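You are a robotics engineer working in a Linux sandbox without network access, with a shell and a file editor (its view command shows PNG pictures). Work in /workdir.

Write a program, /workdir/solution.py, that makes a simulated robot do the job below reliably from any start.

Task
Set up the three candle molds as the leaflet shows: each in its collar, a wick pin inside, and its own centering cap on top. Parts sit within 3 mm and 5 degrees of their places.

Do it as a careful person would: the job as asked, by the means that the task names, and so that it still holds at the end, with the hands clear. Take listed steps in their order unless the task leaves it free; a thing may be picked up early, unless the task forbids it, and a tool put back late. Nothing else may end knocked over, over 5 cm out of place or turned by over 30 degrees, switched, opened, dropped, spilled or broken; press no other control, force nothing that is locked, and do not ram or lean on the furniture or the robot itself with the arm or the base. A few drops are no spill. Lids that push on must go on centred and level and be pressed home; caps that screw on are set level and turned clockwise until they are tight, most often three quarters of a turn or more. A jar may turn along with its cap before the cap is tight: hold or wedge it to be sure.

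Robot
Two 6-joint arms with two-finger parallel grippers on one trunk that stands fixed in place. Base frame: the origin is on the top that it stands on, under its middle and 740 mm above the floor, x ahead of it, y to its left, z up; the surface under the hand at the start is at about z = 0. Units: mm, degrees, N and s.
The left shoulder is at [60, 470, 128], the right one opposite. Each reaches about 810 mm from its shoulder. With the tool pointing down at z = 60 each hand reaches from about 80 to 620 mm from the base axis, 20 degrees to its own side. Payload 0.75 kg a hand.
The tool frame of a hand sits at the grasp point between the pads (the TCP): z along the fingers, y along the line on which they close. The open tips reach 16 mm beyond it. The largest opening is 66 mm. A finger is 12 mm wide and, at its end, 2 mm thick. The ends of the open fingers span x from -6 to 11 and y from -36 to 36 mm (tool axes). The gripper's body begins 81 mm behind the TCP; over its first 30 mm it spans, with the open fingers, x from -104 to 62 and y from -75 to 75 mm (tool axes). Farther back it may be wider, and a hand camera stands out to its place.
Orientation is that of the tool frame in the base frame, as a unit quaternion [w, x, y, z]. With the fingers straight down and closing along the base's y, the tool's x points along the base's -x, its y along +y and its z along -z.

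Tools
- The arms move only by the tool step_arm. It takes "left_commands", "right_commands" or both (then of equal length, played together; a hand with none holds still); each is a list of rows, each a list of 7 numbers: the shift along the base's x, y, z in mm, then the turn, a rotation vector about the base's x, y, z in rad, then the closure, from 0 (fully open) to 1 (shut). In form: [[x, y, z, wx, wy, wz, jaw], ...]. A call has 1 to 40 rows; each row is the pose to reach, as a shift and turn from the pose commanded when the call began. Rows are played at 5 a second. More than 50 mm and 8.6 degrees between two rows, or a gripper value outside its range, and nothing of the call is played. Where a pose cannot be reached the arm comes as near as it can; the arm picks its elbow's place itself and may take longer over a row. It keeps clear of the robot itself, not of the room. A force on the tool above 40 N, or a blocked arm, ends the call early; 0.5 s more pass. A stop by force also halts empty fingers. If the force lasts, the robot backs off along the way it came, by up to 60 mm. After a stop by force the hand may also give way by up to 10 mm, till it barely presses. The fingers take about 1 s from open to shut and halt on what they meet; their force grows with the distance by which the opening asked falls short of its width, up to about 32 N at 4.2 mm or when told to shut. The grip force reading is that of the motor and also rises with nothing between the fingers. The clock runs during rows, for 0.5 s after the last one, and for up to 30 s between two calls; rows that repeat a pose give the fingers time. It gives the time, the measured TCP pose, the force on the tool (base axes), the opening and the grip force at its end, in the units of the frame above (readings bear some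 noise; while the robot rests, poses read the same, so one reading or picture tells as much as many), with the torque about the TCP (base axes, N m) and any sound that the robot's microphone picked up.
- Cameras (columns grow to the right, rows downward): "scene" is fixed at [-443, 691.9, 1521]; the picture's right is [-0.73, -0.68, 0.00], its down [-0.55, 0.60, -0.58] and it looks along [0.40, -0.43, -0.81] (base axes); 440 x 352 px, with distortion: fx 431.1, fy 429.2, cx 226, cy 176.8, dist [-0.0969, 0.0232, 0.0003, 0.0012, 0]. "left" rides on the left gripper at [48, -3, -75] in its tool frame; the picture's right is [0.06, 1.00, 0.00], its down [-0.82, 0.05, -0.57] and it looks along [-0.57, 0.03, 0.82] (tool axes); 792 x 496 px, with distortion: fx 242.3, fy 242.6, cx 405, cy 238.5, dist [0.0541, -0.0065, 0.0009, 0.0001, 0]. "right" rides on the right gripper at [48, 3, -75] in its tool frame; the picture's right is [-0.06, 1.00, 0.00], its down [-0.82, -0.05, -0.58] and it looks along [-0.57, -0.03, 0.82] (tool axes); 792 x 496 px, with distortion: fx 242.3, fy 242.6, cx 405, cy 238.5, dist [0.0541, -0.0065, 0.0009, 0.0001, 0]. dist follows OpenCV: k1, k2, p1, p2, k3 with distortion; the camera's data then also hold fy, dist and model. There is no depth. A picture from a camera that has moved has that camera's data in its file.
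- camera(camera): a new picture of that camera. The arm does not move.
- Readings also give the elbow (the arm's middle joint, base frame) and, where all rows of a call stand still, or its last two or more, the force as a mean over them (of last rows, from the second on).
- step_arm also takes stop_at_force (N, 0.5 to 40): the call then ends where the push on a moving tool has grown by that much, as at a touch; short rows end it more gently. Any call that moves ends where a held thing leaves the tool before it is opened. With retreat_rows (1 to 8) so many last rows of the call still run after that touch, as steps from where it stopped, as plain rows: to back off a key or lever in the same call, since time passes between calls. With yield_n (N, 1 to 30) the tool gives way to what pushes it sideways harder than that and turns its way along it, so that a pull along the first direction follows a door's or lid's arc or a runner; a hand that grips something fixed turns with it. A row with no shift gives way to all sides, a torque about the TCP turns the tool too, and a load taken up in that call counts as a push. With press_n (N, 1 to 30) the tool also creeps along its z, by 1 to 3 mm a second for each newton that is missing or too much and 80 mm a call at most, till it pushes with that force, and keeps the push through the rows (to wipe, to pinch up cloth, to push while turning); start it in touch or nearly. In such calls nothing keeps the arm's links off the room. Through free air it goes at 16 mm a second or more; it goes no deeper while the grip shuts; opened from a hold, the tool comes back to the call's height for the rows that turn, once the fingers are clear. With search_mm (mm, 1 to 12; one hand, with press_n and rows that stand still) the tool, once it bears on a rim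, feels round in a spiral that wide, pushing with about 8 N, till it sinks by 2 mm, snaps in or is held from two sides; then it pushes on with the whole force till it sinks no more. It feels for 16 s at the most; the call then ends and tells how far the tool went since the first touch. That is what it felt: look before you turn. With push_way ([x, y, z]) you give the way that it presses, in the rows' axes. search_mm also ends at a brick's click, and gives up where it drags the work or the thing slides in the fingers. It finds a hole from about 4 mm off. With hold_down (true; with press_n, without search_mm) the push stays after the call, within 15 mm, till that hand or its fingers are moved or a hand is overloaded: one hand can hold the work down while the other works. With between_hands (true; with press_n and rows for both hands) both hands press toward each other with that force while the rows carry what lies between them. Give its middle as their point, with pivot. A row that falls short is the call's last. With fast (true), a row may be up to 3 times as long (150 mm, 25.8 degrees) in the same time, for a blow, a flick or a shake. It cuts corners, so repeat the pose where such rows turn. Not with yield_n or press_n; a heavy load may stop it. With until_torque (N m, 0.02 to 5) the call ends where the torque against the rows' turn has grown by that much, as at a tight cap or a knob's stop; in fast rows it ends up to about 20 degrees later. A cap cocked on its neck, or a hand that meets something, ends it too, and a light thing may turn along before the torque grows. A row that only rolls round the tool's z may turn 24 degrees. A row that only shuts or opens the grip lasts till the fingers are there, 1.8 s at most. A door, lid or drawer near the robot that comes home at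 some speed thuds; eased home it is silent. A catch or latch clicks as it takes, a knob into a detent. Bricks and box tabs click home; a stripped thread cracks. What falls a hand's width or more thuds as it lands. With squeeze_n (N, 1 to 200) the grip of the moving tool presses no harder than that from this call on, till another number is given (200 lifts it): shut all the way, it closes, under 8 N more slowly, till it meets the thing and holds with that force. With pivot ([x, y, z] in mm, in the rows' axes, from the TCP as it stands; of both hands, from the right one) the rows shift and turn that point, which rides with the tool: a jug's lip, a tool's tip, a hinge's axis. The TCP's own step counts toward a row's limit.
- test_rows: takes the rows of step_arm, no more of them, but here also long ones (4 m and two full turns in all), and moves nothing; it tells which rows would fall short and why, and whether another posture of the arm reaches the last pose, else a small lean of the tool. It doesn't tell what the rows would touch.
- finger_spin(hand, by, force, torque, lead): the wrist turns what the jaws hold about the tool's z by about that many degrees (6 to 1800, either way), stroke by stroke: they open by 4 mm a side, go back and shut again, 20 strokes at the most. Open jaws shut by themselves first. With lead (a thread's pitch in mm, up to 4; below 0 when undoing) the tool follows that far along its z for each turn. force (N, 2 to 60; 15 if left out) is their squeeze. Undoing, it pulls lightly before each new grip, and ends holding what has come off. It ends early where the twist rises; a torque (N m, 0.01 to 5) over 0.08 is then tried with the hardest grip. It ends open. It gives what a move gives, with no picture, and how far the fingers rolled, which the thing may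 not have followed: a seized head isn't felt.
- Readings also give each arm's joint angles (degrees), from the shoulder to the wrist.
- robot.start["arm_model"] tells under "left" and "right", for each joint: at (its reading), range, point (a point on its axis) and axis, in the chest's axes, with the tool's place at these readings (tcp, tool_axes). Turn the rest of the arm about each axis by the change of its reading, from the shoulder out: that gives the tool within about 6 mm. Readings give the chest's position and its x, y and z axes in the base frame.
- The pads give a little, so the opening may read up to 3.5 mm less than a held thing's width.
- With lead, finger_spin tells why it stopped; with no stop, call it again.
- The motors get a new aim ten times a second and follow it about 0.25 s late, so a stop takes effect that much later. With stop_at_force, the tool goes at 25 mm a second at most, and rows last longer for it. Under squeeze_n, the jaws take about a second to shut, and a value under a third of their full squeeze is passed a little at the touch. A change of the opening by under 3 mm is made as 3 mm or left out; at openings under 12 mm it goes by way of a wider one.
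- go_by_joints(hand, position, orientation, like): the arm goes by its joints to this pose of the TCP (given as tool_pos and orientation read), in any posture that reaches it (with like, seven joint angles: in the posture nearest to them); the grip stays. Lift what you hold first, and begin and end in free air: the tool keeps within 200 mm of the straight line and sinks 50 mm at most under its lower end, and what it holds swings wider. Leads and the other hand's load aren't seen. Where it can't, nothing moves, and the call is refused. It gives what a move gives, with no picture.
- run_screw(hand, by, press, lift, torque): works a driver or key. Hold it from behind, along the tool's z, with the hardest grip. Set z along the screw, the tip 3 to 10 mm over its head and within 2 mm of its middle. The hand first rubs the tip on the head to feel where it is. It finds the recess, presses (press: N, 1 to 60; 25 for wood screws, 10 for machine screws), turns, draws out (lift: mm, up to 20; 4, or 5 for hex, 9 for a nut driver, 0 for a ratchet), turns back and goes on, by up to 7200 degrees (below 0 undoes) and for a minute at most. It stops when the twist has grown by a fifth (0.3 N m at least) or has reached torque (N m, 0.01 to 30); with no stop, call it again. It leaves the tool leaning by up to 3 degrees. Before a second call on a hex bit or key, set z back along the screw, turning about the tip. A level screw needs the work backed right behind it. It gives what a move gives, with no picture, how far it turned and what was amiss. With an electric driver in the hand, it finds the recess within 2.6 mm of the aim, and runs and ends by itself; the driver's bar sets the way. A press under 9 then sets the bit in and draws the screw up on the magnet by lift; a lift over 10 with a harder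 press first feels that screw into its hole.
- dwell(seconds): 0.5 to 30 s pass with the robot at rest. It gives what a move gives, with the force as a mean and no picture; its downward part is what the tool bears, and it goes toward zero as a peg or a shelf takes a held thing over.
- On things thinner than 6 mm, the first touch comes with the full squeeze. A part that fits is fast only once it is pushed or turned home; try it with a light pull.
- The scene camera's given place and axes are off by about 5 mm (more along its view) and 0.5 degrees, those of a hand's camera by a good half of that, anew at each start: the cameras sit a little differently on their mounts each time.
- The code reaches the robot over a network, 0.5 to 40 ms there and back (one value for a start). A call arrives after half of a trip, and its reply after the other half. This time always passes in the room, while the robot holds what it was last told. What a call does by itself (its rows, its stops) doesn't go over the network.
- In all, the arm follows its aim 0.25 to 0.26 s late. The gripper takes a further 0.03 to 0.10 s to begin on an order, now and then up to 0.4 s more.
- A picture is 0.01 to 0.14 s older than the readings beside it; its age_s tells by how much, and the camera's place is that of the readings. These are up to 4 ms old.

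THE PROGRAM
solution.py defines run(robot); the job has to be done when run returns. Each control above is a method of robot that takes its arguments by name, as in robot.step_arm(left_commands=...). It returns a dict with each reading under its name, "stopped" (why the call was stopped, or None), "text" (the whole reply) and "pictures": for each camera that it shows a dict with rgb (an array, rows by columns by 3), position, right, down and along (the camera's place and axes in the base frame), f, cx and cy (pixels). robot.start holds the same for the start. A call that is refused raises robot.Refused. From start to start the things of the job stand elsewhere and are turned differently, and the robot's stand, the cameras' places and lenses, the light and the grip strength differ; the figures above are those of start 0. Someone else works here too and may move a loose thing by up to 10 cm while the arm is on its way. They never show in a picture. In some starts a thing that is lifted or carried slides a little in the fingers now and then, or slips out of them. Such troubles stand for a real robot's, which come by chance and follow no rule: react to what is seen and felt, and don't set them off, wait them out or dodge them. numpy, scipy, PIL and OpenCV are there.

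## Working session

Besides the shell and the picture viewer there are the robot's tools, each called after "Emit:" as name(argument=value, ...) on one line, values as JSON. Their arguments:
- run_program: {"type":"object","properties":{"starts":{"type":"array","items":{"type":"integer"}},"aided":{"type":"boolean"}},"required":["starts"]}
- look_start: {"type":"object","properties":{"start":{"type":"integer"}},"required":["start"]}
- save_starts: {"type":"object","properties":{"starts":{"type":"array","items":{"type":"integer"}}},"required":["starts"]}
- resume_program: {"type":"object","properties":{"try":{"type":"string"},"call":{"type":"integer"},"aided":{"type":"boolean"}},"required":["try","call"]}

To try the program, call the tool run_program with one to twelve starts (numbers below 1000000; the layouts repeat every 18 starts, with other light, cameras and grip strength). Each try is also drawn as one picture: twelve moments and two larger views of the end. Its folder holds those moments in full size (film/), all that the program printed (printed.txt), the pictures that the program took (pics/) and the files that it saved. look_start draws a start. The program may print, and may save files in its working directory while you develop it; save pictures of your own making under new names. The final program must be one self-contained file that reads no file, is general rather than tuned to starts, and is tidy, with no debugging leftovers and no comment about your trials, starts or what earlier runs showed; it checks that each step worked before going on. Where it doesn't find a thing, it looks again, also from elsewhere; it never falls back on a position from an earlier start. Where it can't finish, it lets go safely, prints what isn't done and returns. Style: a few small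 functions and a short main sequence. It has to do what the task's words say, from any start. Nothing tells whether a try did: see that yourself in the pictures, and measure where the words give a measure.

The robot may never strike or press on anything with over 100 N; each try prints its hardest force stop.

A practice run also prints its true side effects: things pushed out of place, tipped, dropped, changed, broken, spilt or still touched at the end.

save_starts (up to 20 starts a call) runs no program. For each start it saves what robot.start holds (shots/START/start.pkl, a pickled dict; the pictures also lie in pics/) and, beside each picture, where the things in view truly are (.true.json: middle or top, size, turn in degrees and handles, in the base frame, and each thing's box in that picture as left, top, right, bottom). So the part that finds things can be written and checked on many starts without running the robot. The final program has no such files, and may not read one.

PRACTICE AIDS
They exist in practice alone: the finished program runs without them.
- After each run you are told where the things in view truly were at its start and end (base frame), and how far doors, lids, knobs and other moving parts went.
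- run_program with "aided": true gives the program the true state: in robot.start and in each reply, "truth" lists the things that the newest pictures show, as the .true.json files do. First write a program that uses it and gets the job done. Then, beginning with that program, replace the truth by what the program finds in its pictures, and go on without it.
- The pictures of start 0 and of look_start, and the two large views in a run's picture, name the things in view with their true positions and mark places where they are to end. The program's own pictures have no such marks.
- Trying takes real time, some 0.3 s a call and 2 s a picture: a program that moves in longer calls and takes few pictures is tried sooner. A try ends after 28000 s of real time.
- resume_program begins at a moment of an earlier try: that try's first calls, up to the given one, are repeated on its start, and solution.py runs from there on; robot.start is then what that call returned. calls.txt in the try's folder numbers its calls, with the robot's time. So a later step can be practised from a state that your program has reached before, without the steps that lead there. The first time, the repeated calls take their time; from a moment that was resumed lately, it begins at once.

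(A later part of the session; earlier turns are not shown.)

```bash
cd /workdir; cat src/a_base.py src/b_vision.py
```

```text
"""Set up three candle molds: molds into their collars, wick pins into the molds, caps on top.

Both arms are first calibrated on the plate. Parts are found by their colours and measured by
fitting their edges in the hand cameras' pictures; the joint readings steer the last millimetres.
A part that was moved or has slipped is searched for, stood up if need be, and taken again.
Lengths are in mm and angles in degrees. Poses are 4 x 4 matrices in the base frame.
"""
from contextlib import suppress
from dataclasses import dataclass
from itertools import product

import cv2
import numpy as np
from numpy.linalg import inv, norm
from scipy.ndimage import binary_dilation, binary_opening, gaussian_filter1d, maximum_filter1d
from scipy.optimize import least_squares
from scipy.spatial import KDTree
from scipy.spatial.transform import Rotation


class Trouble(Exception):
    """A step did not work, but may when it is tried again."""


class GiveUp(Exception):
    """The job can't be finished."""


# ---------------------------------------------------------------- poses

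def pose(place=(0, 0, 0), turn=(0, 0, 0)):
    """The pose at a place, turned by a rotation vector."""
    matrix = np.eye(4)
    matrix[:3, :3] = cv2.Rodrigues(np.radians(np.array(turn, float)))[0]
    matrix[:3, 3] = place
    return matrix


def from_axes(place, axes):
    matrix = pose(place)
    matrix[:3, :3] = Rotation.from_matrix(np.transpose(axes)).as_matrix()
    return matrix


def spin(yaw):
    return pose(turn=(0, 0, yaw))


def rise(height):
    return pose((0, 0, height))


def nudge(step):
    return pose(step[:3], step[3:])


def as_step(matrix):
    return np.r_[matrix[:3, 3], Rotation.from_matrix(matrix[:3, :3]).as_rotvec(degrees=True)]


def gap(start, end):
    """Shift and turn from one pose to another, in base axes."""
    return np.r_[end[:3, 3] - start[:3, 3], as_step(end @ inv(start))[3:]]


def strides(start, end, shift, turn):
    """How many steps of at most this shift and turn lead from one pose to another."""
    step = gap(start, end)
    return max(norm(step[:3]) / shift, norm(step[3:]) / turn)


def shifted(start, step):
    """The pose that a shift and turn, in base axes, leads to."""
    return pose(start[:3, 3] + step[:3], step[3:]) @ pose(-start[:3, 3]) @ start


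def apply(matrix, points):
    return np.asarray(points, float) @ matrix[:3, :3].T + matrix[:3, 3]


def heading(matrix):
    return np.degrees(np.arctan2(matrix[1, 0], matrix[0, 0]))


def lean(matrix):
    """The angle between a pose's z axis and the vertical."""
    return np.degrees(np.arccos(np.clip(matrix[2, 2], -1, 1)))


def first(option):
    return option[0]


def wrap(angle, period=360):
    return (angle + period / 2) % period - period / 2


# ---------------------------------------------------------------- the parts

SIDES = {"round": 24, "square": 4, "hexagon": 6}
PERIOD = {"round": 7.5, "square": 90, "hexagon": 60}
COLLAR_X = {"round": -100, "square": 0, "hexagon": 100}
WIDTH = {"mold": 46, "pin": 38, "cap": 55}
HEIGHT = {"plate": 21, "mold": 66, "pin": 101, "cap": 16}
FACE_Z = {"plate": 12, "mold": 66, "pin": 1, "cap": 16}
PLATE_SIZE = np.array([149.3, 49.4, 10])
ROD = 3.6
FINGER_EDGES = np.array([[[4.3, 0, 16.5], [-1.7, 0, 16.6]],
                         [[-1.7, 0, 16.6], [-25.7, 6.65, -49]],
                         [[8, 2.2, 16.6], [16.5, 19.8, -25.1]]])
FINGER_HULL = np.array([[8, 0, 16.6], [8, 2.5, 16.6], [-1.7, 0, 16.6], [16.5, 19.8, -25.1],
                        [24, 8, -48], [24, 70, -48], [-10, 70, -66], [-34, 8.5, -72]])


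@dataclass(eq=False)
class Thing:
    """A part, with its origin in the middle of its underside.

    `seat` names the collar at which it is in place. While it is `lost`, its pose is only a hint.
    """
    kind: str
    shape: str = "round"
    pose: np.ndarray = None
    seat: str = None
    lost: bool = True

    def __str__(self):
        return f"{self.shape} {self.kind}" if self.kind in ("mold", "cap") else self.kind


def ring(shape, width, z, x=0):
    """The corners of a level outline that measures `width` across its flats."""
    count = SIDES[shape]
    angles = (np.arange(count) + 0.5 * (shape == "square")) * 2 * np.pi / count
    radius = width / 2 / np.cos(np.pi / count * (0.8 if shape == "round" else 1))
    return np.c_[x + radius * np.cos(angles), radius * np.sin(angles), np.full(count, z)]


def plate_corners(z, margin=0):
    corners = np.array([[1, 1], [-1, 1], [-1, -1], [1, -1]]) * (PLATE_SIZE[:2] + margin)
    return np.c_[corners, np.full(4, z)]


def loop(corners):
    return np.stack([corners, np.roll(corners, -1, 0)], 1)


def facing(corners, eye):
    """Which walls of an upright prism face the eye."""
    side = np.roll(corners, -1, 0) - corners
    return side[:, 1] * (eye[0] - corners[:, 0]) > side[:, 0] * (eye[1] - corners[:, 1])


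def prism(shape, width, low, high, eye, x=0):
    """The outer edges of an upright prism that the eye sees."""
    bottom, top = ring(shape, width, low, x), ring(shape, width, high, x)
    front = facing(bottom, eye)
    upright = front ^ np.roll(front, 1) if shape == "round" else front | np.roll(front, 1)
    return [loop(top)[front | (eye[2] > high)], loop(bottom)[front | (eye[2] < low)],
            np.stack([bottom, top], 1)[upright]]


def far_side(corners, eye):
    return loop(corners)[~facing(corners, eye)]


def plate_edges(_, eye):
    foot = plate_corners(0)
    edges = [far_side(plate_corners(PLATE_SIZE[2]), eye), loop(foot)[facing(foot, eye)]]
    for shape, x in COLLAR_X.items():
        edges += prism(shape, 58.2, 10, 21, eye, x)
        edges += [loop(ring(shape, 50.8, 21, x)), far_side(ring(shape, 47.1, 10, x), eye)]
    return edges


def mold_edges(mold, eye):
    rim, foot, walls = prism(mold.shape, 45.7, 16 if mold.seat else 0, 66, eye)
    return [rim, walls, loop(ring(mold.shape, 40.7, 66))] + [foot] * (not mold.seat)


def pin_edges(pin, eye):
    across = np.array([-eye[1], eye[0], 0]) / max(norm(eye[:2]), 1e-6)
    profile = [(ROD / 2, 65 if pin.seat else 6), (ROD / 2, 97), (0.5, 101)]
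    flanks = [np.array([side * r * across + (0, 0, z) for r, z in profile]) for side in (-1, 1)]
    near, far = (ring("round", 38.8, z) for z in ((0, 2) if eye[2] > 1 else (2, 0)))
    return [far_side(far, eye), loop(near)[facing(near, eye)]] * (not pin.seat) + [loop(flank)[:2] for flank in flanks]


def cap_edges(cap, eye):
    shape, above = cap.shape, eye[2] > 8
    near, far = (16, 7) if above else (7, 16)
    spoke = np.array([[[9, y, near], [18, y, near]] for y in (-1.5, 1.5)])
    angles = range(30, 360, 60) if shape == "hexagon" else range(0, 360, 90)
    rings = [ring(shape, 39, near), ring("round", 15, near)]
    rings += [ring("round", 4.7, 16)[::3]] if above else [ring("round", 10, 7)[::2], ring(shape, 48, 0)]
    return [*prism(shape, 54.8, 0, 16, eye), *map(loop, rings), far_side(ring(shape, 39, far), eye),
            *(apply(spin(angle), spoke) for angle in angles)]


def both_fingers(points, opening):
    return [(points + (0, opening / 2, 0)) * (1, side, 1) for side in (-1, 1)]


EDGES = {"plate": plate_edges, "mold": mold_edges, "pin": pin_edges, "cap": cap_edges,
         "fingers": lambda fingers, eye: both_fingers(FINGER_EDGES, fingers.shape)}


def edge_points(thing, eye, spacing):
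    """Points along the edges of a thing that the eye sees, and the edges' directions."""
    edges = np.concatenate(EDGES[thing.kind](thing, eye))
    spans = edges[:, 1] - edges[:, 0]
    lengths = norm(spans, axis=1)
    counts = np.maximum(np.rint(lengths / (spacing * np.where(lengths > 95, 2, 1))), 1).astype(int)
    owner = np.repeat(np.arange(len(edges)), counts)
    shares = (np.arange(len(owner)) - (np.cumsum(counts) - counts)[owner] + 0.5) / counts[owner]
    return edges[owner, 0] + shares[:, None] * spans[owner], (spans / lengths[:, None])[owner]


def hulls(thing, place=None):
    """Convex point sets, in the base frame, that enclose what shows of a thing."""
    if thing.kind == "plate":
        sets = [np.r_[plate_corners(0), plate_corners(21)]]
    elif thing.kind == "pin":
        sets = [np.r_[ring("round", width, 0), ring("round", width, z)]
                for width, z in ((38, 2), (ROD, 101))[bool(thing.seat):]]
    else:
        sets = [np.concatenate([ring(thing.shape, WIDTH[thing.kind], z) for z in (0, HEIGHT[thing.kind])])]
    return [apply(thing.pose if place is None else place, points) for points in sets]


def corners_of(thing, place=None):
    return np.concatenate(hulls(thing, place))


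def top(thing):
    return corners_of(thing)[:, 2].max()


# ---------------------------------------------------------------- seeing

def sample(image, pixels):
    pixels = np.clip(pixels, -1e4, 1e4).astype(np.float32)
    return cv2.remap(image, pixels[..., 0], pixels[..., 1], cv2.INTER_LINEAR)


def ramp(value, low, high):
    return np.clip((value - low) / (high - low), 0, 1)


class View:
    """One picture of a hand camera, its colours taken relative to the table's."""

    def __init__(self, hand, shot):
        self.hand, self.shot = hand, shot
        self.joints, self.opening = hand.joints, hand.opening
        rgb = cv2.GaussianBlur(shot["rgb"].astype(np.float32), (0, 0), 0.8) + 4
        red, green, blue = np.moveaxis(rgb, 2, 0)
        yellow = (blue < 0.75 * green) & (abs(np.log(red / green) - 0.12) < 0.2) & (green > 70)
        table = np.median(rgb[yellow], axis=0) if yellow.sum() > 500 else np.array([190, 170, 100])
        self.tints = np.log(rgb / table).astype(np.float16)
        rgb *= 170 / table[1]
        self.slopes = [cv2.Sobel(rgb, -1, *axis).astype(np.int16) for axis in ((1, 0), (0, 1))]

    @property
    def pose(self):
        return self.hand.true_pose(self.joints) @ self.hand.eye

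    def project(self, points):
        """The pixels of points that are given in the camera's frame."""
        shot = self.shot
        k1, k2, p1, p2 = shot["dist"][:4]
        depth = np.maximum(points[..., 2], 1e-2)
        x, y = points[..., 0] / depth, points[..., 1] / depth
        square = np.minimum(x * x + y * y, 5)
        gain = 1 + k1 * square + k2 * square ** 2 + 2 * p1 * np.clip(y, -3, 3) + 2 * p2 * np.clip(x, -3, 3)
        return np.stack([shot["f"] * (x * gain + p2 * square) + shot["cx"],
                         shot["fy"] * (y * gain + p1 * square) + shot["cy"]], -1)

    def at(self, image, points):
        """An image's values at a grid of points that are given in the base frame."""
        return sample(image, self.project(apply(inv(self.pose), points)))

    def clear(self, things=(), fingers=True):
        """A mask of the pixels that neither the fingers nor these things cover."""
        sets = [apply(inv(self.pose), points) for thing in things for points in hulls(thing)]
        if fingers:
            sets += [apply(inv(self.hand.eye), points) for points in both_fingers(FINGER_HULL, self.opening)]
        mask = np.ones(self.tints.shape[:2], np.float32)
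        for points in sets:
            if points[:, 2].min() > 1:
                pixels = np.clip(self.project(points), -9000, 9000).astype(np.int32)
                cv2.fillConvexPoly(mask, cv2.convexHull(pixels), 0)
        return cv2.erode(mask, np.ones((7, 7)), borderValue=0)

    def unexplained(self, known):
        """A mask of the pixels apart from the fingers, the surroundings and the known things' edges."""
        other = ((self.colour() > -0.5) * self.clear(known, fingers=False)).astype(np.uint8)
        _, labels, sizes, _ = cv2.connectedComponentsWithStats(other)
        large = other * (sizes[labels, cv2.CC_STAT_AREA] > 12000)
        mask = self.clear() * (cv2.dilate(large, np.ones((11, 11))) == 0)
        for thing in known:
            frame = inv(self.pose) @ thing.pose
            points = apply(frame, edge_points(thing, inv(frame)[:3, 3], 1)[0])
            for pixel in self.project(points).clip(-99, 9999).astype(int):
                cv2.circle(mask, pixel, 3, 0, -1)
        return mask

    def colour(self, thing=None):
        """Per pixel: 1 for the thing's colour, -1 for the table's, else 0."""
        red, green, blue = np.moveaxis(self.tints.astype(np.float32), 2, 0)
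        warm, cool = red - green, blue - green
        table = ramp(np.hypot(warm, cool), 0.33, 0.2) * ramp(green, -1.3, -0.9)
        if thing is None:
            return -table
        if thing.shape != "round":
            return (ramp(warm, 0.25, 0.45) if thing.shape == "square" else ramp(warm, -0.28, -0.45)) - table
        light = ramp(green, -0.45, -0.15) if thing.kind == "cap" else ramp(green, -1.8, -1.4)
        return ramp(cool, 0.2, 0.35) * ramp(abs(warm + 0.1), 0.32, 0.2) * light - table


def stencil(thing, yaw, cell):
    """Weights on a level grid: positive on the thing's top face and negative beside it."""
    if thing.kind == "plate":
        layers = [(plate_corners(0, 24), -1), (plate_corners(0, 4), 0), (plate_corners(0), 1)]
    else:
        width = WIDTH[thing.kind]
        rings = [(width + 16, -1), (width + 3, 0), (width, 1)] + [(39, 0)] * (thing.kind == "cap")
        layers = [(ring(thing.shape, size, 0), weight) for size, weight in rings]
    half = int(norm(layers[0][0], axis=1).max() / cell) + 1
    grid = np.zeros((2 * half + 1, 2 * half + 1))
    for corners, weight in layers:
        cells = apply(spin(yaw), corners)[:, :2] / cell + half
        cv2.fillConvexPoly(grid, np.rint(cells * 16).astype(np.int32), weight, shift=4)
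    return 0.6 * (grid > 0) / (grid > 0).sum() - 0.4 * (grid < 0) / (grid < 0).sum()


def candidates(views, thing, middle, span, count):
    """The places on the table, near `middle`, whose colours look most like the standing thing."""
    cell, period = (4, 180) if thing.kind == "plate" else (2, PERIOD[thing.shape])
    xs, ys = (np.arange(centre - half, centre + half, cell) for centre, half in zip(middle, span))
    plane = np.stack(np.broadcast_arrays(xs, ys[:, None], FACE_Z[thing.kind]), -1)
    weights = [view.at(view.clear(), plane) / norm(plane - view.pose[:3, 3], axis=2) ** 4 for view in views]
    colours = sum(weight * view.at(view.colour(thing), plane) for view, weight in zip(views, weights))
    colours = (colours / (sum(weights) + 1e-13)).astype(np.float32)
    yaws = np.arange(0, period, 5 if thing.kind == "plate" else 7.5)
    scores = np.array([cv2.filter2D(colours, -1, stencil(thing, yaw, cell), borderType=cv2.BORDER_CONSTANT)
                       for yaw in yaws])
    best, found = scores.max(0), []
    while len(found) < count and best.max() > 0.42:
        row, column = np.unravel_index(best.argmax(), best.shape)
        place = pose((xs[column], ys[row], 0), (0, 0, yaws[scores[:, row, column].argmax()]))
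        found.append((float(best[row, column]), place))
        cv2.circle(best, (int(column), int(row)), 18, 0, -1)
    return found


class Outline:
    """A thing's edges in one picture. A `frame` is level at the guess, in the middle of the
    thing's top face, and is given in the camera's frame."""

    def __init__(self, view, thing, guess, mask):
        self.view, self.thing, self.mask = view, thing, mask
        face = pose(apply(guess, (0, 0, FACE_Z.get(thing.kind, 0))))
        self.guess, self.local = inv(view.pose) @ face, inv(face) @ guess
        self.spacing = 3 if thing.kind == "plate" else 0.8 if thing.kind == "pin" and thing.seat else 1.5

    def trace(self, frame, spacing):
        """The unhidden edge pixels, their normals and their motion along these per step."""
        points, directions = edge_points(self.thing, inv(frame @ self.local)[:3, 3], spacing)
        points, ahead = apply(self.local, [points, points + 0.1 * directions])
        pixels = self.view.project(apply(frame, points))
        along = self.view.project(apply(frame, ahead)) - pixels
        normals = along[:, ::-1] * (-1, 1) / (norm(along, axis=1, keepdims=True) + 1e-9)
        moved = self.view.project(np.array([apply(frame @ nudge(step), points) for step in np.eye(6) / 100]))
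        motion = 100 * ((moved - pixels) * normals).sum(2).T
        seen = (sample(self.mask, pixels[None])[0] > 0.9) & (norm(along, axis=1) > 0.015)
        return pixels[seen], normals[seen], motion[seen]

    def strength(self, pixels, normals, offsets):
        """How strong an edge of the right direction is at these offsets from each pixel."""
        spots = pixels[:, None] + offsets[:, None] * normals[:, None]
        dx, dy = (sample(slope, spots) / 8 for slope in self.view.slopes)
        nx, ny = normals[:, 0, None, None], normals[:, 1, None, None]
        across, along = norm(dx * nx + dy * ny, axis=2), norm(dy * nx - dx * ny, axis=2)
        return np.maximum(across - along, 0) * sample(self.mask, spots)

    def search(self, frame, doubt, rng):
        """A cross-entropy search, within the doubt, for the frame that lies on the most edges."""
        pixels, normals, motion = self.trace(frame, 1.5 * self.spacing)
        if len(pixels) < 20:
            return frame
        reach = int(np.clip(3 * np.percentile(norm(motion * doubt, axis=1), 90), 6, 60))
        edges = self.strength(pixels, normals, np.arange(-reach, reach + 0.1, 0.5))
        edges = edges / (edges + 8)
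        mean, spread = np.zeros(6), np.diag(doubt ** 2)
        for _ in range(11):
            blur = np.median(np.sqrt((motion @ spread * motion).sum(1)))
            soft = gaussian_filter1d(edges, max(blur / 2, 0.5), axis=1, mode="constant")
            soft[:, [0, -1]] = 0
            steps = rng.multivariate_normal(mean, spread, 800)
            columns = np.clip(2 * (steps @ motion.T + reach) + 0.5, 0, 4 * reach).astype(int)
            scores = soft[np.arange(len(soft)), columns].sum(1) - ((steps / doubt) ** 2).sum(1)
            elite = steps[np.argsort(-scores)[:40]]
            mean, spread = elite.mean(0), 0.7 * np.cov(elite.T) + 0.3 * spread
        return frame @ nudge(mean)

    def polish(self, frame, doubt):
        """Robust least squares on the nearest edges; also gives the share of edges that fit."""
        prior = np.diag(2 / doubt ** 2)
        for reach in (2.5, 2, 1.5, 1.5):
            pixels, normals, motion = self.trace(frame, self.spacing)
            if len(pixels) < 30:
                return frame, 0
            offsets = np.arange(-reach, reach + 0.1, 0.125)
            edges = self.strength(pixels, normals, offsets)
            peaks = edges.max(1)
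            errors = (edges == peaks[:, None]) @ offsets / (edges == peaks[:, None]).sum(1)
            trust = (abs(errors) < reach) * peaks ** 2 / (peaks ** 2 + 16)
            drift, step = as_step(inv(self.guess) @ frame), np.zeros(6)
            for _ in range(4):
                weights = trust / (1 + ((errors - motion @ step) / 0.6) ** 2)
                step = np.linalg.solve(motion.T * weights @ motion + prior,
                                       motion.T * weights @ errors - prior @ drift)
            frame = frame @ nudge(step)
        return frame, weights.sum() / max(len(weights), 90)


def fit(view, thing, guess, doubt, mask, tries=2):
    """The quality of the best fit of a thing's edges near a guess, and its pose in the base frame.

    `doubt` tells how far the guess may be off: sideways, in height, in lean and in yaw.
    """
    doubt, rng = np.array(doubt, float)[[0, 0, 1, 2, 2, 3]], np.random.default_rng(0)
    outline, results = Outline(view, thing, guess, mask), []
    for _ in range(tries):
        frame = outline.search(outline.guess, doubt, rng)
        frame = outline.search(frame, np.minimum(doubt, (1, 1, 2, 1, 1, 1.5)), rng)
        frame, quality = outline.polish(frame, doubt)
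        results.append((quality, view.pose @ frame @ outline.local))
    return max(results, key=first)


def identify(views, thing, known):
    """Where the pictures show a thing standing on the table, apart from the known ones, or None."""
    masks, options = [view.clear() for view in views], [(0.2, None)]
    for score, guess in candidates(views, thing, (240, 0), (380, 720), 6):
        if any(norm(gap(other.pose, guess)[:2]) < 25 for other in known if other.kind != "plate"):
            continue
        corners = corners_of(thing, guess)[None]
        worth = [view.at(mask, corners).mean() ** 2 / norm(gap(view.pose, guess)[:3])
                 for view, mask in zip(views, masks)]
        doubt = (2.5, 1, 0.5, 25 if str(thing) == "round cap" else 4)
        fits = [fit(views[index], thing, guess, doubt, masks[index]) for index in np.argsort(worth)[-3:]]
        quality, place = max(fits, key=first)
        options.append((score * quality, place))
    return max(options, key=first)[1]


def clues(view, thing, mask, known):
    """Per pixel: the direction of an edge, as a doubled angle, and how much the colour is the thing's."""
    dx, dy = np.array(view.slopes, np.float32)
    scale = mask / ((dx * dx + dy * dy).sum(2) + 40 ** 2)
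    alike = [other for other in known if other.shape == thing.shape]
    colour = cv2.dilate(view.colour(thing).clip(0) * view.clear(alike) * mask, np.ones((5, 5)))
    return np.dstack([(dx * dx - dy * dy).sum(2) * scale, 2 * (dx * dy).sum(2) * scale, colour])


def likeness(view, image, poses, edges):
    """For each pose, how well these edge points and directions agree with a picture's clues."""
    frames = (inv(view.pose) @ poses)[:, :3].astype(np.float32)
    ways = np.moveaxis(frames[..., :3] @ edges[:, 3:].T, 1, 2)
    points = np.moveaxis(frames[..., :3] @ edges[:, :3].T + frames[..., 3:], 1, 2)
    dx, dy = np.moveaxis(ways[..., :2] * points[..., 2:] - points[..., :2] * ways[..., 2:], 2, 0)
    cosine, sine, colour = np.moveaxis(sample(image, view.project(points)), 2, 0)
    return (0.15 * colour - (cosine * (dx * dx - dy * dy) + 2 * sine * dx * dy) / (dx * dx + dy * dy + 1)).mean(1)


def proposals(views, images, thing, near, plate, count=20000):
    """Likely poses of a thing that lies in any way near a place, bred from random ones."""
    rng, origin = np.random.default_rng(0), rise(-min(HEIGHT[thing.kind] / 2, 28))
    edges = np.concatenate([np.hstack(edge_points(thing, eye, 2)) for eye in rng.normal(0, 300, (40, 3))])
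    poses = np.tile(np.eye(4), (count, 1, 1))
    axes, places = poses[:, :3, :3], poses[:, :3, 3]
    places += near * (1, 1, 0) + rng.uniform((-220, -220, 5), (220, 220, 110), (count, 3))
    for blur in np.geomspace(14, 1.5, 16):
        size = blur * rng.uniform(0, 1.6, (count, 1))
        turn = np.where(rng.random((count, 1)) < (blur > 13) + 0.5 * (blur > 3), 300, 2.2 * size)
        axes[:] = Rotation.from_rotvec(rng.normal(0, turn, (count, 3)), degrees=True).as_matrix() @ axes
        places += rng.normal(0, size, (count, 3))
        bottom = places[:, 2] + (axes[:, 2] @ corners_of(thing, origin).T).min(1)
        over_plate = (abs(apply(inv(plate.pose), places)[:, :2]) < PLATE_SIZE[:2] + 20).all(1)
        places[:, 2] += np.clip(bottom, 0, 100 * over_plate) - bottom
        some = rng.choice(edges, 100).astype(np.float32)
        scores = sum(likeness(view, cv2.GaussianBlur(image, (0, 0), blur), poses @ origin, some)
                     for view, image in zip(views, images))
        ranked = poses[np.argsort(-scores)]
        cells = np.c_[ranked[:, :3, 3] / 30, ranked[:, :3, 2] * 2].round()
        best = ranked[np.sort(np.unique(cells, axis=0, return_index=True)[1])[:int(40 * blur)]]
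        poses[:] = best[(len(best) * rng.random(count) ** 2).astype(int)]
    return best[:10] @ origin


def locate(views, thing, near, known):
    """The quality and the pose of the best fit of a thing that lies in any way near a place."""
    masks = [view.unexplained(known) for view in views]
    images = [clues(view, thing, mask, known) for view, mask in zip(views, masks)]

    def judged(guess):
        place = max((fit(view, thing, guess, (2, 2, 4, 4), mask, 1) for view, mask in zip(views, masks)), key=first)[1]
        qualities = sorted(fit(view, thing, place, (1, 1, 0.7, 0.7), mask, 1)[0] for view, mask in zip(views, masks))
        return sum(qualities[-4:]) / 4, place

    options = sorted(map(judged, proposals(views, images, thing, near, known[0])), key=first)[-3:]
    flip = pose((0, 0, HEIGHT[thing.kind]), (180, 0, 0))
    return max(options + [judged(place @ flip) for _, place in options], key=first)


def scenery(views):
    """Points on the leaflet, which leans back, and on whatever else is large and not table."""
    cell = 12
    plane = np.moveaxis(np.mgrid[-396:700:cell, -840:841:cell, 0:1], 0, -1)[:, :, 0].astype(float)
    table = np.max([view.at(-view.colour() * view.clear(), plane) for view in views], 0) > 0.6
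    blocked = binary_dilation(binary_opening(~table, np.ones((10, 10))), iterations=3, mask=~table)
    ahead = plane[..., 0] > 0
    depth = np.where(ahead, np.cumsum(blocked & ahead, 0), np.cumsum((blocked & ~ahead)[::-1], 0)[::-1])
    plane[..., 2] = np.minimum(1.5 * cell * maximum_filter1d(depth, 9, axis=1), 280)
    return plane[blocked]
```

```bash
cd /workdir; cat src/c_arm.py src/d_plan.py
```

```text
# ---------------------------------------------------------------- the arms

DOWN = pose(turn=(0, 180, 0))
OPEN = 66
REACH = 596
PITCH_LIMIT = 124
FRICTION = np.array([0.17, 1.0, 0.45, 0.2, 0.25, 0.25])
SAG = np.array([0, 0.9, -0.2, 0, 0, 0])
SLACK = np.array([0.12, 0.22, 0.3, 0.1, 0.1, 0.3])
SHAKE = (1, -1, 1, -1, 0.6, -0.6, 0.3, -0.3, 0)


def camera_pose(shot):
    return from_axes(shot["position"], [shot["right"], shot["down"], shot["along"]])


class Hand:
    """One arm, its gripper and its camera.

    `joints` are the six angles as read, `aim` as commanded, and `offsets` what has to be added to
    the reading for the true angles. A joint's command has to be ahead of it by `bias`, and by
    `band` more in the `way` it turns, to overcome its friction. `grip` is the tool's pose in the
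    frame of the `load`.
    """

    def __init__(self, robot, name):
        self.robot, self.name, self.side = robot, name, 1 if name == "left" else -1
        model, start = robot.start["arm_model"][name], robot.start
        marks = np.array([model["point"][1], model["point"][3], model["point"][5], model["tcp"]])
        self.shoulder = marks[0] + start["chest position"]
        self.upper, self.fore, self.tool = norm(np.diff(marks, axis=0), axis=1)
        tool = from_axes(start[name + "_tool_pos"], model["tool_axes"])
        self.mount = self.eye = inv(tool) @ camera_pose(start["pictures"][name])
        self.joints = self.aim = self.inverse(tool)
        self.opening, self.jaw, self.push = start[name + "_width"], 0.0, 0.0
        self.offsets, self.bias, self.way, self.band = np.zeros(6), SAG, np.zeros(6), FRICTION
        self.load = self.grip = None
        self.failures = []

    def forward(self, joints):
        azimuth, lift, bend = joints[:3]
        wrist = pose()
        wrist[:3, :3] = Rotation.from_euler("XYX", joints[3:], degrees=True).as_matrix()
        return (pose(self.shoulder, (0, 0, azimuth)) @ pose(turn=(0, -lift, 0))
                @ pose((self.upper, 0, 0), (0, bend, 0)) @ pose((self.fore, 0, 0)) @ wrist
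                @ pose((self.tool, 0, 0), (0, 90, 0)))

    def stretch(self, tool):
        """From the shoulder to the wrist."""
        return tool[:3, 3] - self.tool * tool[:3, 2] - self.shoulder

    def inverse(self, tool):
        x, y, z = reach = self.stretch(tool)
        cosine = (reach @ reach - self.upper ** 2 - self.fore ** 2) / (2 * self.upper * self.fore)
        bend = np.arccos(np.clip(cosine, -1, 0.999))
        lift = np.arctan2(z, np.hypot(x, y)) + np.arctan2(self.fore * np.sin(bend),
                                                         self.upper + self.fore * np.cos(bend))
        azimuth, lift, bend = np.degrees([np.arctan2(y, x), lift, bend])
        wrist = inv(spin(azimuth) @ pose(turn=(0, bend - lift, 0))) @ tool @ pose(turn=(0, -90, 0))
        return np.r_[azimuth, lift, bend, Rotation.from_matrix(wrist[:3, :3]).as_euler("XYX", degrees=True)]

    def true_pose(self, joints):
        return self.forward(joints + self.offsets)

    @property
    def pose(self):
        return self.true_pose(self.joints)

    def drawn_in(self, tool):
        """The tool pose, moved toward the shoulder as far as the arm's reach demands."""
        x, y, z = self.stretch(tool)
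        share = min(1, np.sqrt(max(REACH ** 2 - z * z, 1)) / np.hypot(x, y))
        return pose(((share - 1) * x, (share - 1) * y, 0)) @ tool

    def note(self, tool):
        """Take in a reading of the tool's pose."""
        self.joints = self.inverse(tool)
        if self.load:
            self.load.pose = self.pose @ inv(self.grip)

    def look(self):
        shot = self.robot.camera(camera=self.name)["pictures"][self.name]
        self.note(camera_pose(shot) @ inv(self.mount))
        return View(self, shot)

    def call(self, control, aim, **arguments):
        """Run a control that leaves the arm commanded to `aim`."""
        try:
            reply = control(**arguments)
        except self.robot.Refused as refusal:
            raise Trouble(f"the {self.name} arm refused: {refusal}") from None
        w, x, y, z = reply[self.name + "_orientation"]
        self.note(pose(reply[self.name + "_tool_pos"], Rotation.from_quat((x, y, z, w)).as_rotvec(degrees=True)))
        self.opening, self.push = reply[self.name + "_width"], reply[self.name + "_wrist_force"][2]
        self.aim = self.joints if reply["stopped"] else aim
        if self.load and ("left the tool" in reply["text"] or self.opening < 1):
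            part, self.load = self.load, None
            part.lost = True
            raise Trouble(f"the {part} slipped from the fingers")
        if reply["stopped"]:
            raise Trouble(f"the {self.name} arm stopped: {reply['stopped']}")
        if "out of reach" in reply["text"]:
            raise Trouble(f"the {self.name} arm could not get there")

    def wake(self):
        """Command a pose outright, since rows are only steps from the last command."""
        tool = self.drawn_in(rise(20) @ pose(self.pose[:3, 3]) @ DOWN)
        self.call(self.robot.go_by_joints, self.inverse(tool), hand=self.name,
                  position=tool[:3, 3].tolist(), orientation=[0, 0, 1, 0])

    def play(self, aims):
        """Command these joint angles, one set per row; a step too long for a row gets several."""
        queue = []
        for last, aim in zip([self.aim, *aims], aims):
            count = 1 + int(strides(self.forward(last), self.forward(aim), 45, 8))
            queue += list(np.linspace(last, aim, count + 1)[1:])
        for index in range(0, len(queue), 40):
            part = queue[index:index + 40]
            steps = [gap(self.forward(self.aim), self.forward(aim)) for aim in part]
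            rows = [[*step[:3].tolist(), *np.radians(step[3:]).tolist(), self.jaw] for step in steps]
            self.call(self.robot.step_arm, part[-1], **{self.name + "_commands": rows})

    def follow(self, path):
        """Go through these true tool poses, each joint's command ahead by its friction."""
        aims, reached, aim, way = [], self.joints, self.aim, self.way
        for tool in path:
            goal = self.inverse(tool) - self.offsets
            goal[4] = min(goal[4], PITCH_LIMIT)
            moving = abs(goal - reached) > np.where((goal - reached) * way > 0, 0.02, SLACK)
            way = np.where(moving, np.sign(goal - reached), way)
            aim = np.where(moving, goal + self.bias + way * self.band, aim)
            reached = np.where(moving, goal, reached)
            aims.append(aim)
        before = self.joints
        self.play(aims)
        error = np.clip(reached - self.joints, -1.5, 1.5) * (reached != before)
        turned_back = (way != self.way) & (abs(reached - before).max() < 12)
        band = np.clip(self.band + way * error * turned_back / 3, FRICTION / 2, FRICTION * 1.8)
        self.bias, self.band, self.way = self.bias + error - way * (band - self.band), band, way

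    def move(self, *goals, pace=8):
        """Ease along straight lines through these tool poses, at up to `pace` mm per row."""
        starts = [self.pose, *goals[:-1]]
        marks = np.cumsum([0] + [strides(*leg, pace, min(6, pace / 2.5)) + 1e-6 for leg in zip(starts, goals)])
        shares = np.linspace(0, 1, int(1.3 * marks[-1]) + 2)[1:]
        places = np.interp(shares ** 2 * (3 - 2 * shares) * marks[-1], marks, range(len(marks)))
        legs = np.minimum(places.astype(int), len(goals) - 1)
        self.follow([shifted(starts[leg], (place - leg) * gap(starts[leg], goals[leg]))
                     for leg, place in zip(legs, places)])

    def settle(self, goal):
        """Go straight to a tool pose, and correct while the readings are well off it."""
        for _ in range(3):
            self.move(goal)
            if strides(self.pose, goal, 2.2, 0.8) < 1:
                break

    def swung(self, joints, height):
        """The joint angles after a turn of the shoulder alone that lifts the tool by a height."""
        radius = norm((self.true_pose(joints)[:3, 3] - self.shoulder)[:2])
        return joints + np.degrees(height / radius) * np.eye(6)[1]

    def trim(self, target, tolerance):
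        """Shake the wrist past its stiction until a dip would bring the load right onto a point."""
        def miss(joints):
            height = target[2] - (self.true_pose(joints) @ inv(self.grip))[2, 3]
            return (self.true_pose(self.swung(joints, height)) @ inv(self.grip))[:2, 3] - target[:2]

        rest = self.joints + self.bias
        for _ in range(9):
            now = miss(self.joints)
            if norm(now) < tolerance:
                break
            slopes = [miss(self.joints + step) - now for step in np.eye(6)[3:5]]
            change = np.linalg.solve(np.transpose(slopes), -now)
            wrong = np.r_[0, 0, 0, abs(change) * norm(slopes, axis=1) > 0.6 * tolerance, 0]
            goal = self.joints + wrong * np.r_[0, 0, 0, change, 0]
            rest = np.where(wrong, goal + self.bias, rest)
            self.play([rest + swing * wrong for swing in SHAKE])
            self.bias, self.way = self.bias + 0.4 * wrong * (goal - self.joints), np.zeros(6)

    def dip(self, height, force=5):
        """Lower the tool to a height by the shoulder alone, which keeps it on its line.

        It ends early where the tool meets something, and gives how far it stays above the height.
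        """
        free, aim = 3, self.aim.copy()
        aim[1] = min(aim[1], self.joints[1] + self.bias[1] - 0.7 * self.band[1])
        for _ in range(16):
            before = self.pose[2, 3]
            step = np.clip(before - height, 1.5, 3)
            if before - height < 0.8:
                break
            aim = self.swung(aim, -step)
            self.play([aim])
            if before - self.pose[2, 3] > 0.75 * step:
                free, self.way[1] = min(self.push, free + 1), -1
                self.bias = np.r_[self.bias[0], aim[1] - self.joints[1] + self.band[1], self.bias[2:]]
            elif self.push > free + force:
                break
        return self.pose[2, 3] - height

    def set_jaws(self, opening):
        """Open or shut the jaws, with the arm at ease."""
        rest, self.way = self.joints + self.bias, np.zeros(6)
        if self.load:
            self.play([rest])
        self.jaw = 1 - opening / OPEN
        self.play([rest] * 8)


# ---------------------------------------------------------------- planning

PAD = np.array([2.7, 0, 16])
GRIP_Z = {"mold": 48, "pin": 78, "cap": 5}
SLANT_Z = {"mold": 42, "pin": 34, "cap": 5}
FINGER = np.array([[[-5, 26, 0], [10, 42, 16]], [[-17, 26, -25], [18, 54, 0]], [[-32, 26, -60], [26, 68, -25]]])
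BODY = np.array([[[-36, -76, -200], [36, 76, -60]], [[30, -22, -115], [64, 22, -62]],
                 [[-104, -32, -200], [-30, 32, -81]]])
GRIPPER = np.r_[FINGER, np.sort(FINGER * (1, -1, 1), axis=1), BODY]


def turns(thing):
    """The turns that leave a part's outline the same."""
    return [spin(yaw) for yaw in np.arange(0, 360, max(PERIOD[thing.shape], 15))]


def toppled(thing):
    return bool(lean(thing.pose) > 40)


def styles(thing):
    """The ways to hold a part: tool poses in its frame, each with a cost for its tilt.

    A toppled part is held aslant, so that the hand can turn it up.
    """
    if not toppled(thing):
        return [(cost, rise(GRIP_Z[thing.kind]) @ pose(turn=(0, -tilt, 0)) @ DOWN @ pose(-PAD))
                for cost, tilt in ((0, 0), (0.6, 10), (2.4, 20), (2, -10), (4, -20))]
    yaws = (0, 30) if str(thing) == "hexagon mold" else (0,)
    return [(yaw / 15, pose((0, 0, SLANT_Z[thing.kind]), (0, 0, yaw))
             @ pose(turn=(0, side * (lean(thing.pose) - slant), 0)) @ DOWN @ pose(-PAD) @ rise(4))
            for yaw, side, slant in product(yaws, (1, -1), (53, 42, 25, 5))]


def posts(hands):
    """Points on the mast and on the arms' bases."""
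    sizes = [((0, 0, 0), 95, 90), ((0, 0, 0), 55, 500)]
    sizes += [(hand.shoulder * (1, 1, 0), *size) for hand in hands for size in ((185, 15), (130, 150))]
    return np.concatenate([ring("round", width, z) + place for place, width, z in sizes])


def outline_from_above(thing):
    return apply(thing.pose, edge_points(thing, apply(inv(thing.pose), (0, 0, 1e5)), 8)[0])


def lowest(frame, boxes):
    """The height of the boxes' lowest corner."""
    return frame[2, 3] + (boxes * frame[2, :3]).min(1).sum(1).min()


def headroom(frame, boxes, points, margin):
    """How far the boxes have to rise to pass over all the points by a margin."""
    near = points[norm(points[:, :2] - frame[:2, 3], axis=1) < 250]
    local, up = apply(inv(frame), near)[:, None], frame[2, :3] + 1e-7
    ends = (local - boxes[:, 0] + margin) / up, (local - boxes[:, 1] - margin) / up
    enter, leave = np.minimum(*ends).max(2), np.maximum(*ends).min(2)
    return leave[enter < leave].max(initial=-np.inf)


def strain(hand, tool, lift):
    """The cost of the posture for working at a tool pose and rising from it; infinite if there's none."""
    far = max(norm(hand.stretch(rise(height) @ tool)) for height in (0, lift))
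    if far > REACH or lowest(tool, GRIPPER) < 2:
        return np.inf
    _, _, bend, twist, pitch, roll = hand.inverse(tool)
    if bend > 158 or abs(twist) > 95 or not 15 < pitch < PITCH_LIMIT - 2 or abs(roll) > 160:
        return np.inf
    if headroom(tool, BODY[:1], ring("round", 214, 300) + hand.shoulder, 0) > 0:
        return np.inf
    failures = sum(strides(tool, failed, 30, 8) < 1 for failed in hand.failures)
    return max(far - 560, 0) / 12 + (roll / 100) ** 2 + abs(twist) / 40 + 5 * failures


def best_turn(hand, thing, place, grip, lift, points):
    """The cheapest of the equal ways to hold a thing at a place: its cost and the turn.

    Above the table, the camera had best look across the plate rather than along it.
    """
    tools, best = [(place @ turn @ grip, turn) for turn in turns(thing)], (np.inf, None)
    options = [(strain(hand, tool, lift) + 1.5 * (place[2, 3] > 8) * (tool[:3, 0] @ place[:3, 0]) ** 2, tool, turn)
               for tool, turn in tools]
    for cost, tool, turn in sorted(options, key=first):
        if cost < best[0]:
            cost += sum(price for margin, price in ((-3, np.inf), (0, 30), (6, 6), (13, 2), (22, 1))
                        if headroom(tool, GRIPPER, points, margin) > 0)
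            best = min(best, (cost, turn), key=first)
    return best


def raised(hand, tool, points):
    """The tool pose, lifted till the gripper and its load pass over everything."""
    bodies = [(np.eye(4), GRIPPER)]
    if hand.load:
        half = 0.58 * WIDTH[hand.load.kind] + 4
        bodies.append((inv(hand.grip), np.array([[[-half, -half, 0], [half, half, HEIGHT[hand.load.kind]]]])))
    for _ in range(3):
        tool = hand.drawn_in(tool)
        need = max(max(headroom(tool @ frame, boxes, points, 14) + 9, 17 - lowest(tool @ frame, boxes))
                   for frame, boxes in bodies)
        if need < 1:
            break
        tool = rise(min(need, 330 - tool[2, 3])) @ tool
    return hand.drawn_in(tool)


def route(hand, goal, points):
    """Tool poses that lead to the goal. A load stays as low as it can, if need be by a detour."""
    start, end, options = hand.joints + hand.offsets, hand.inverse(goal), []
    shares = np.linspace(0, 1, 5 + int(max(strides(hand.pose, goal, 16, 8), abs(end - start).max() / 8)))
    aside = np.cross(gap(hand.pose, goal)[:3], (0, 0, 1))
    floors = np.maximum(np.interp(shares, (0, 1), (hand.pose[2, 3], goal[2, 3])), 140) * (not hand.load)
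    floors[[0, -1]] = np.maximum(floors[[0, -1]], (hand.pose[2, 3], goal[2, 3]))
    for detour in (0, 0.15, -0.15, 0.3, -0.3, 0.5, -0.5):
        line = [pose(detour * np.sin(np.pi * share) * aside) @ hand.forward(start + share * (end - start))
                for share in shares]
        line = [raised(hand, rise(floor - tool[2, 3]) @ tool, points) for tool, floor in zip(line, floors)]
        heights = maximum_filter1d([tool[2, 3] for tool in line], 3)
        line = [hand.drawn_in(rise(height - tool[2, 3]) @ tool) for tool, height in zip(line, heights)]
        cramped = min(norm(hand.stretch(tool)) for tool in line) < 110 or heights.max() > 325
        options.append(((heights - floors).mean() * (1 + abs(detour)) + 30 * abs(detour) + 1000 * cramped, line))
        if options[0][0] < 5:
            break
    return [*min(options, key=first)[1], goal]


def station(hand, place, tilt=0, yaw=0):
    """The tool pose at a place, pointing down and facing away from the shoulder."""
    x, y, _ = place - hand.shoulder
    return hand.drawn_in(pose(place, (0, 0, np.degrees(np.arctan2(y, x)) + yaw)) @ pose(turn=(0, -tilt, 0)) @ DOWN)


def lookout(hand, azimuth, radius):
    """A tool pose from which the camera overlooks the table."""
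    return station(hand, hand.shoulder * (1, 1, 0) + apply(spin(azimuth * hand.side), (radius, 0, 280)), -14)
```

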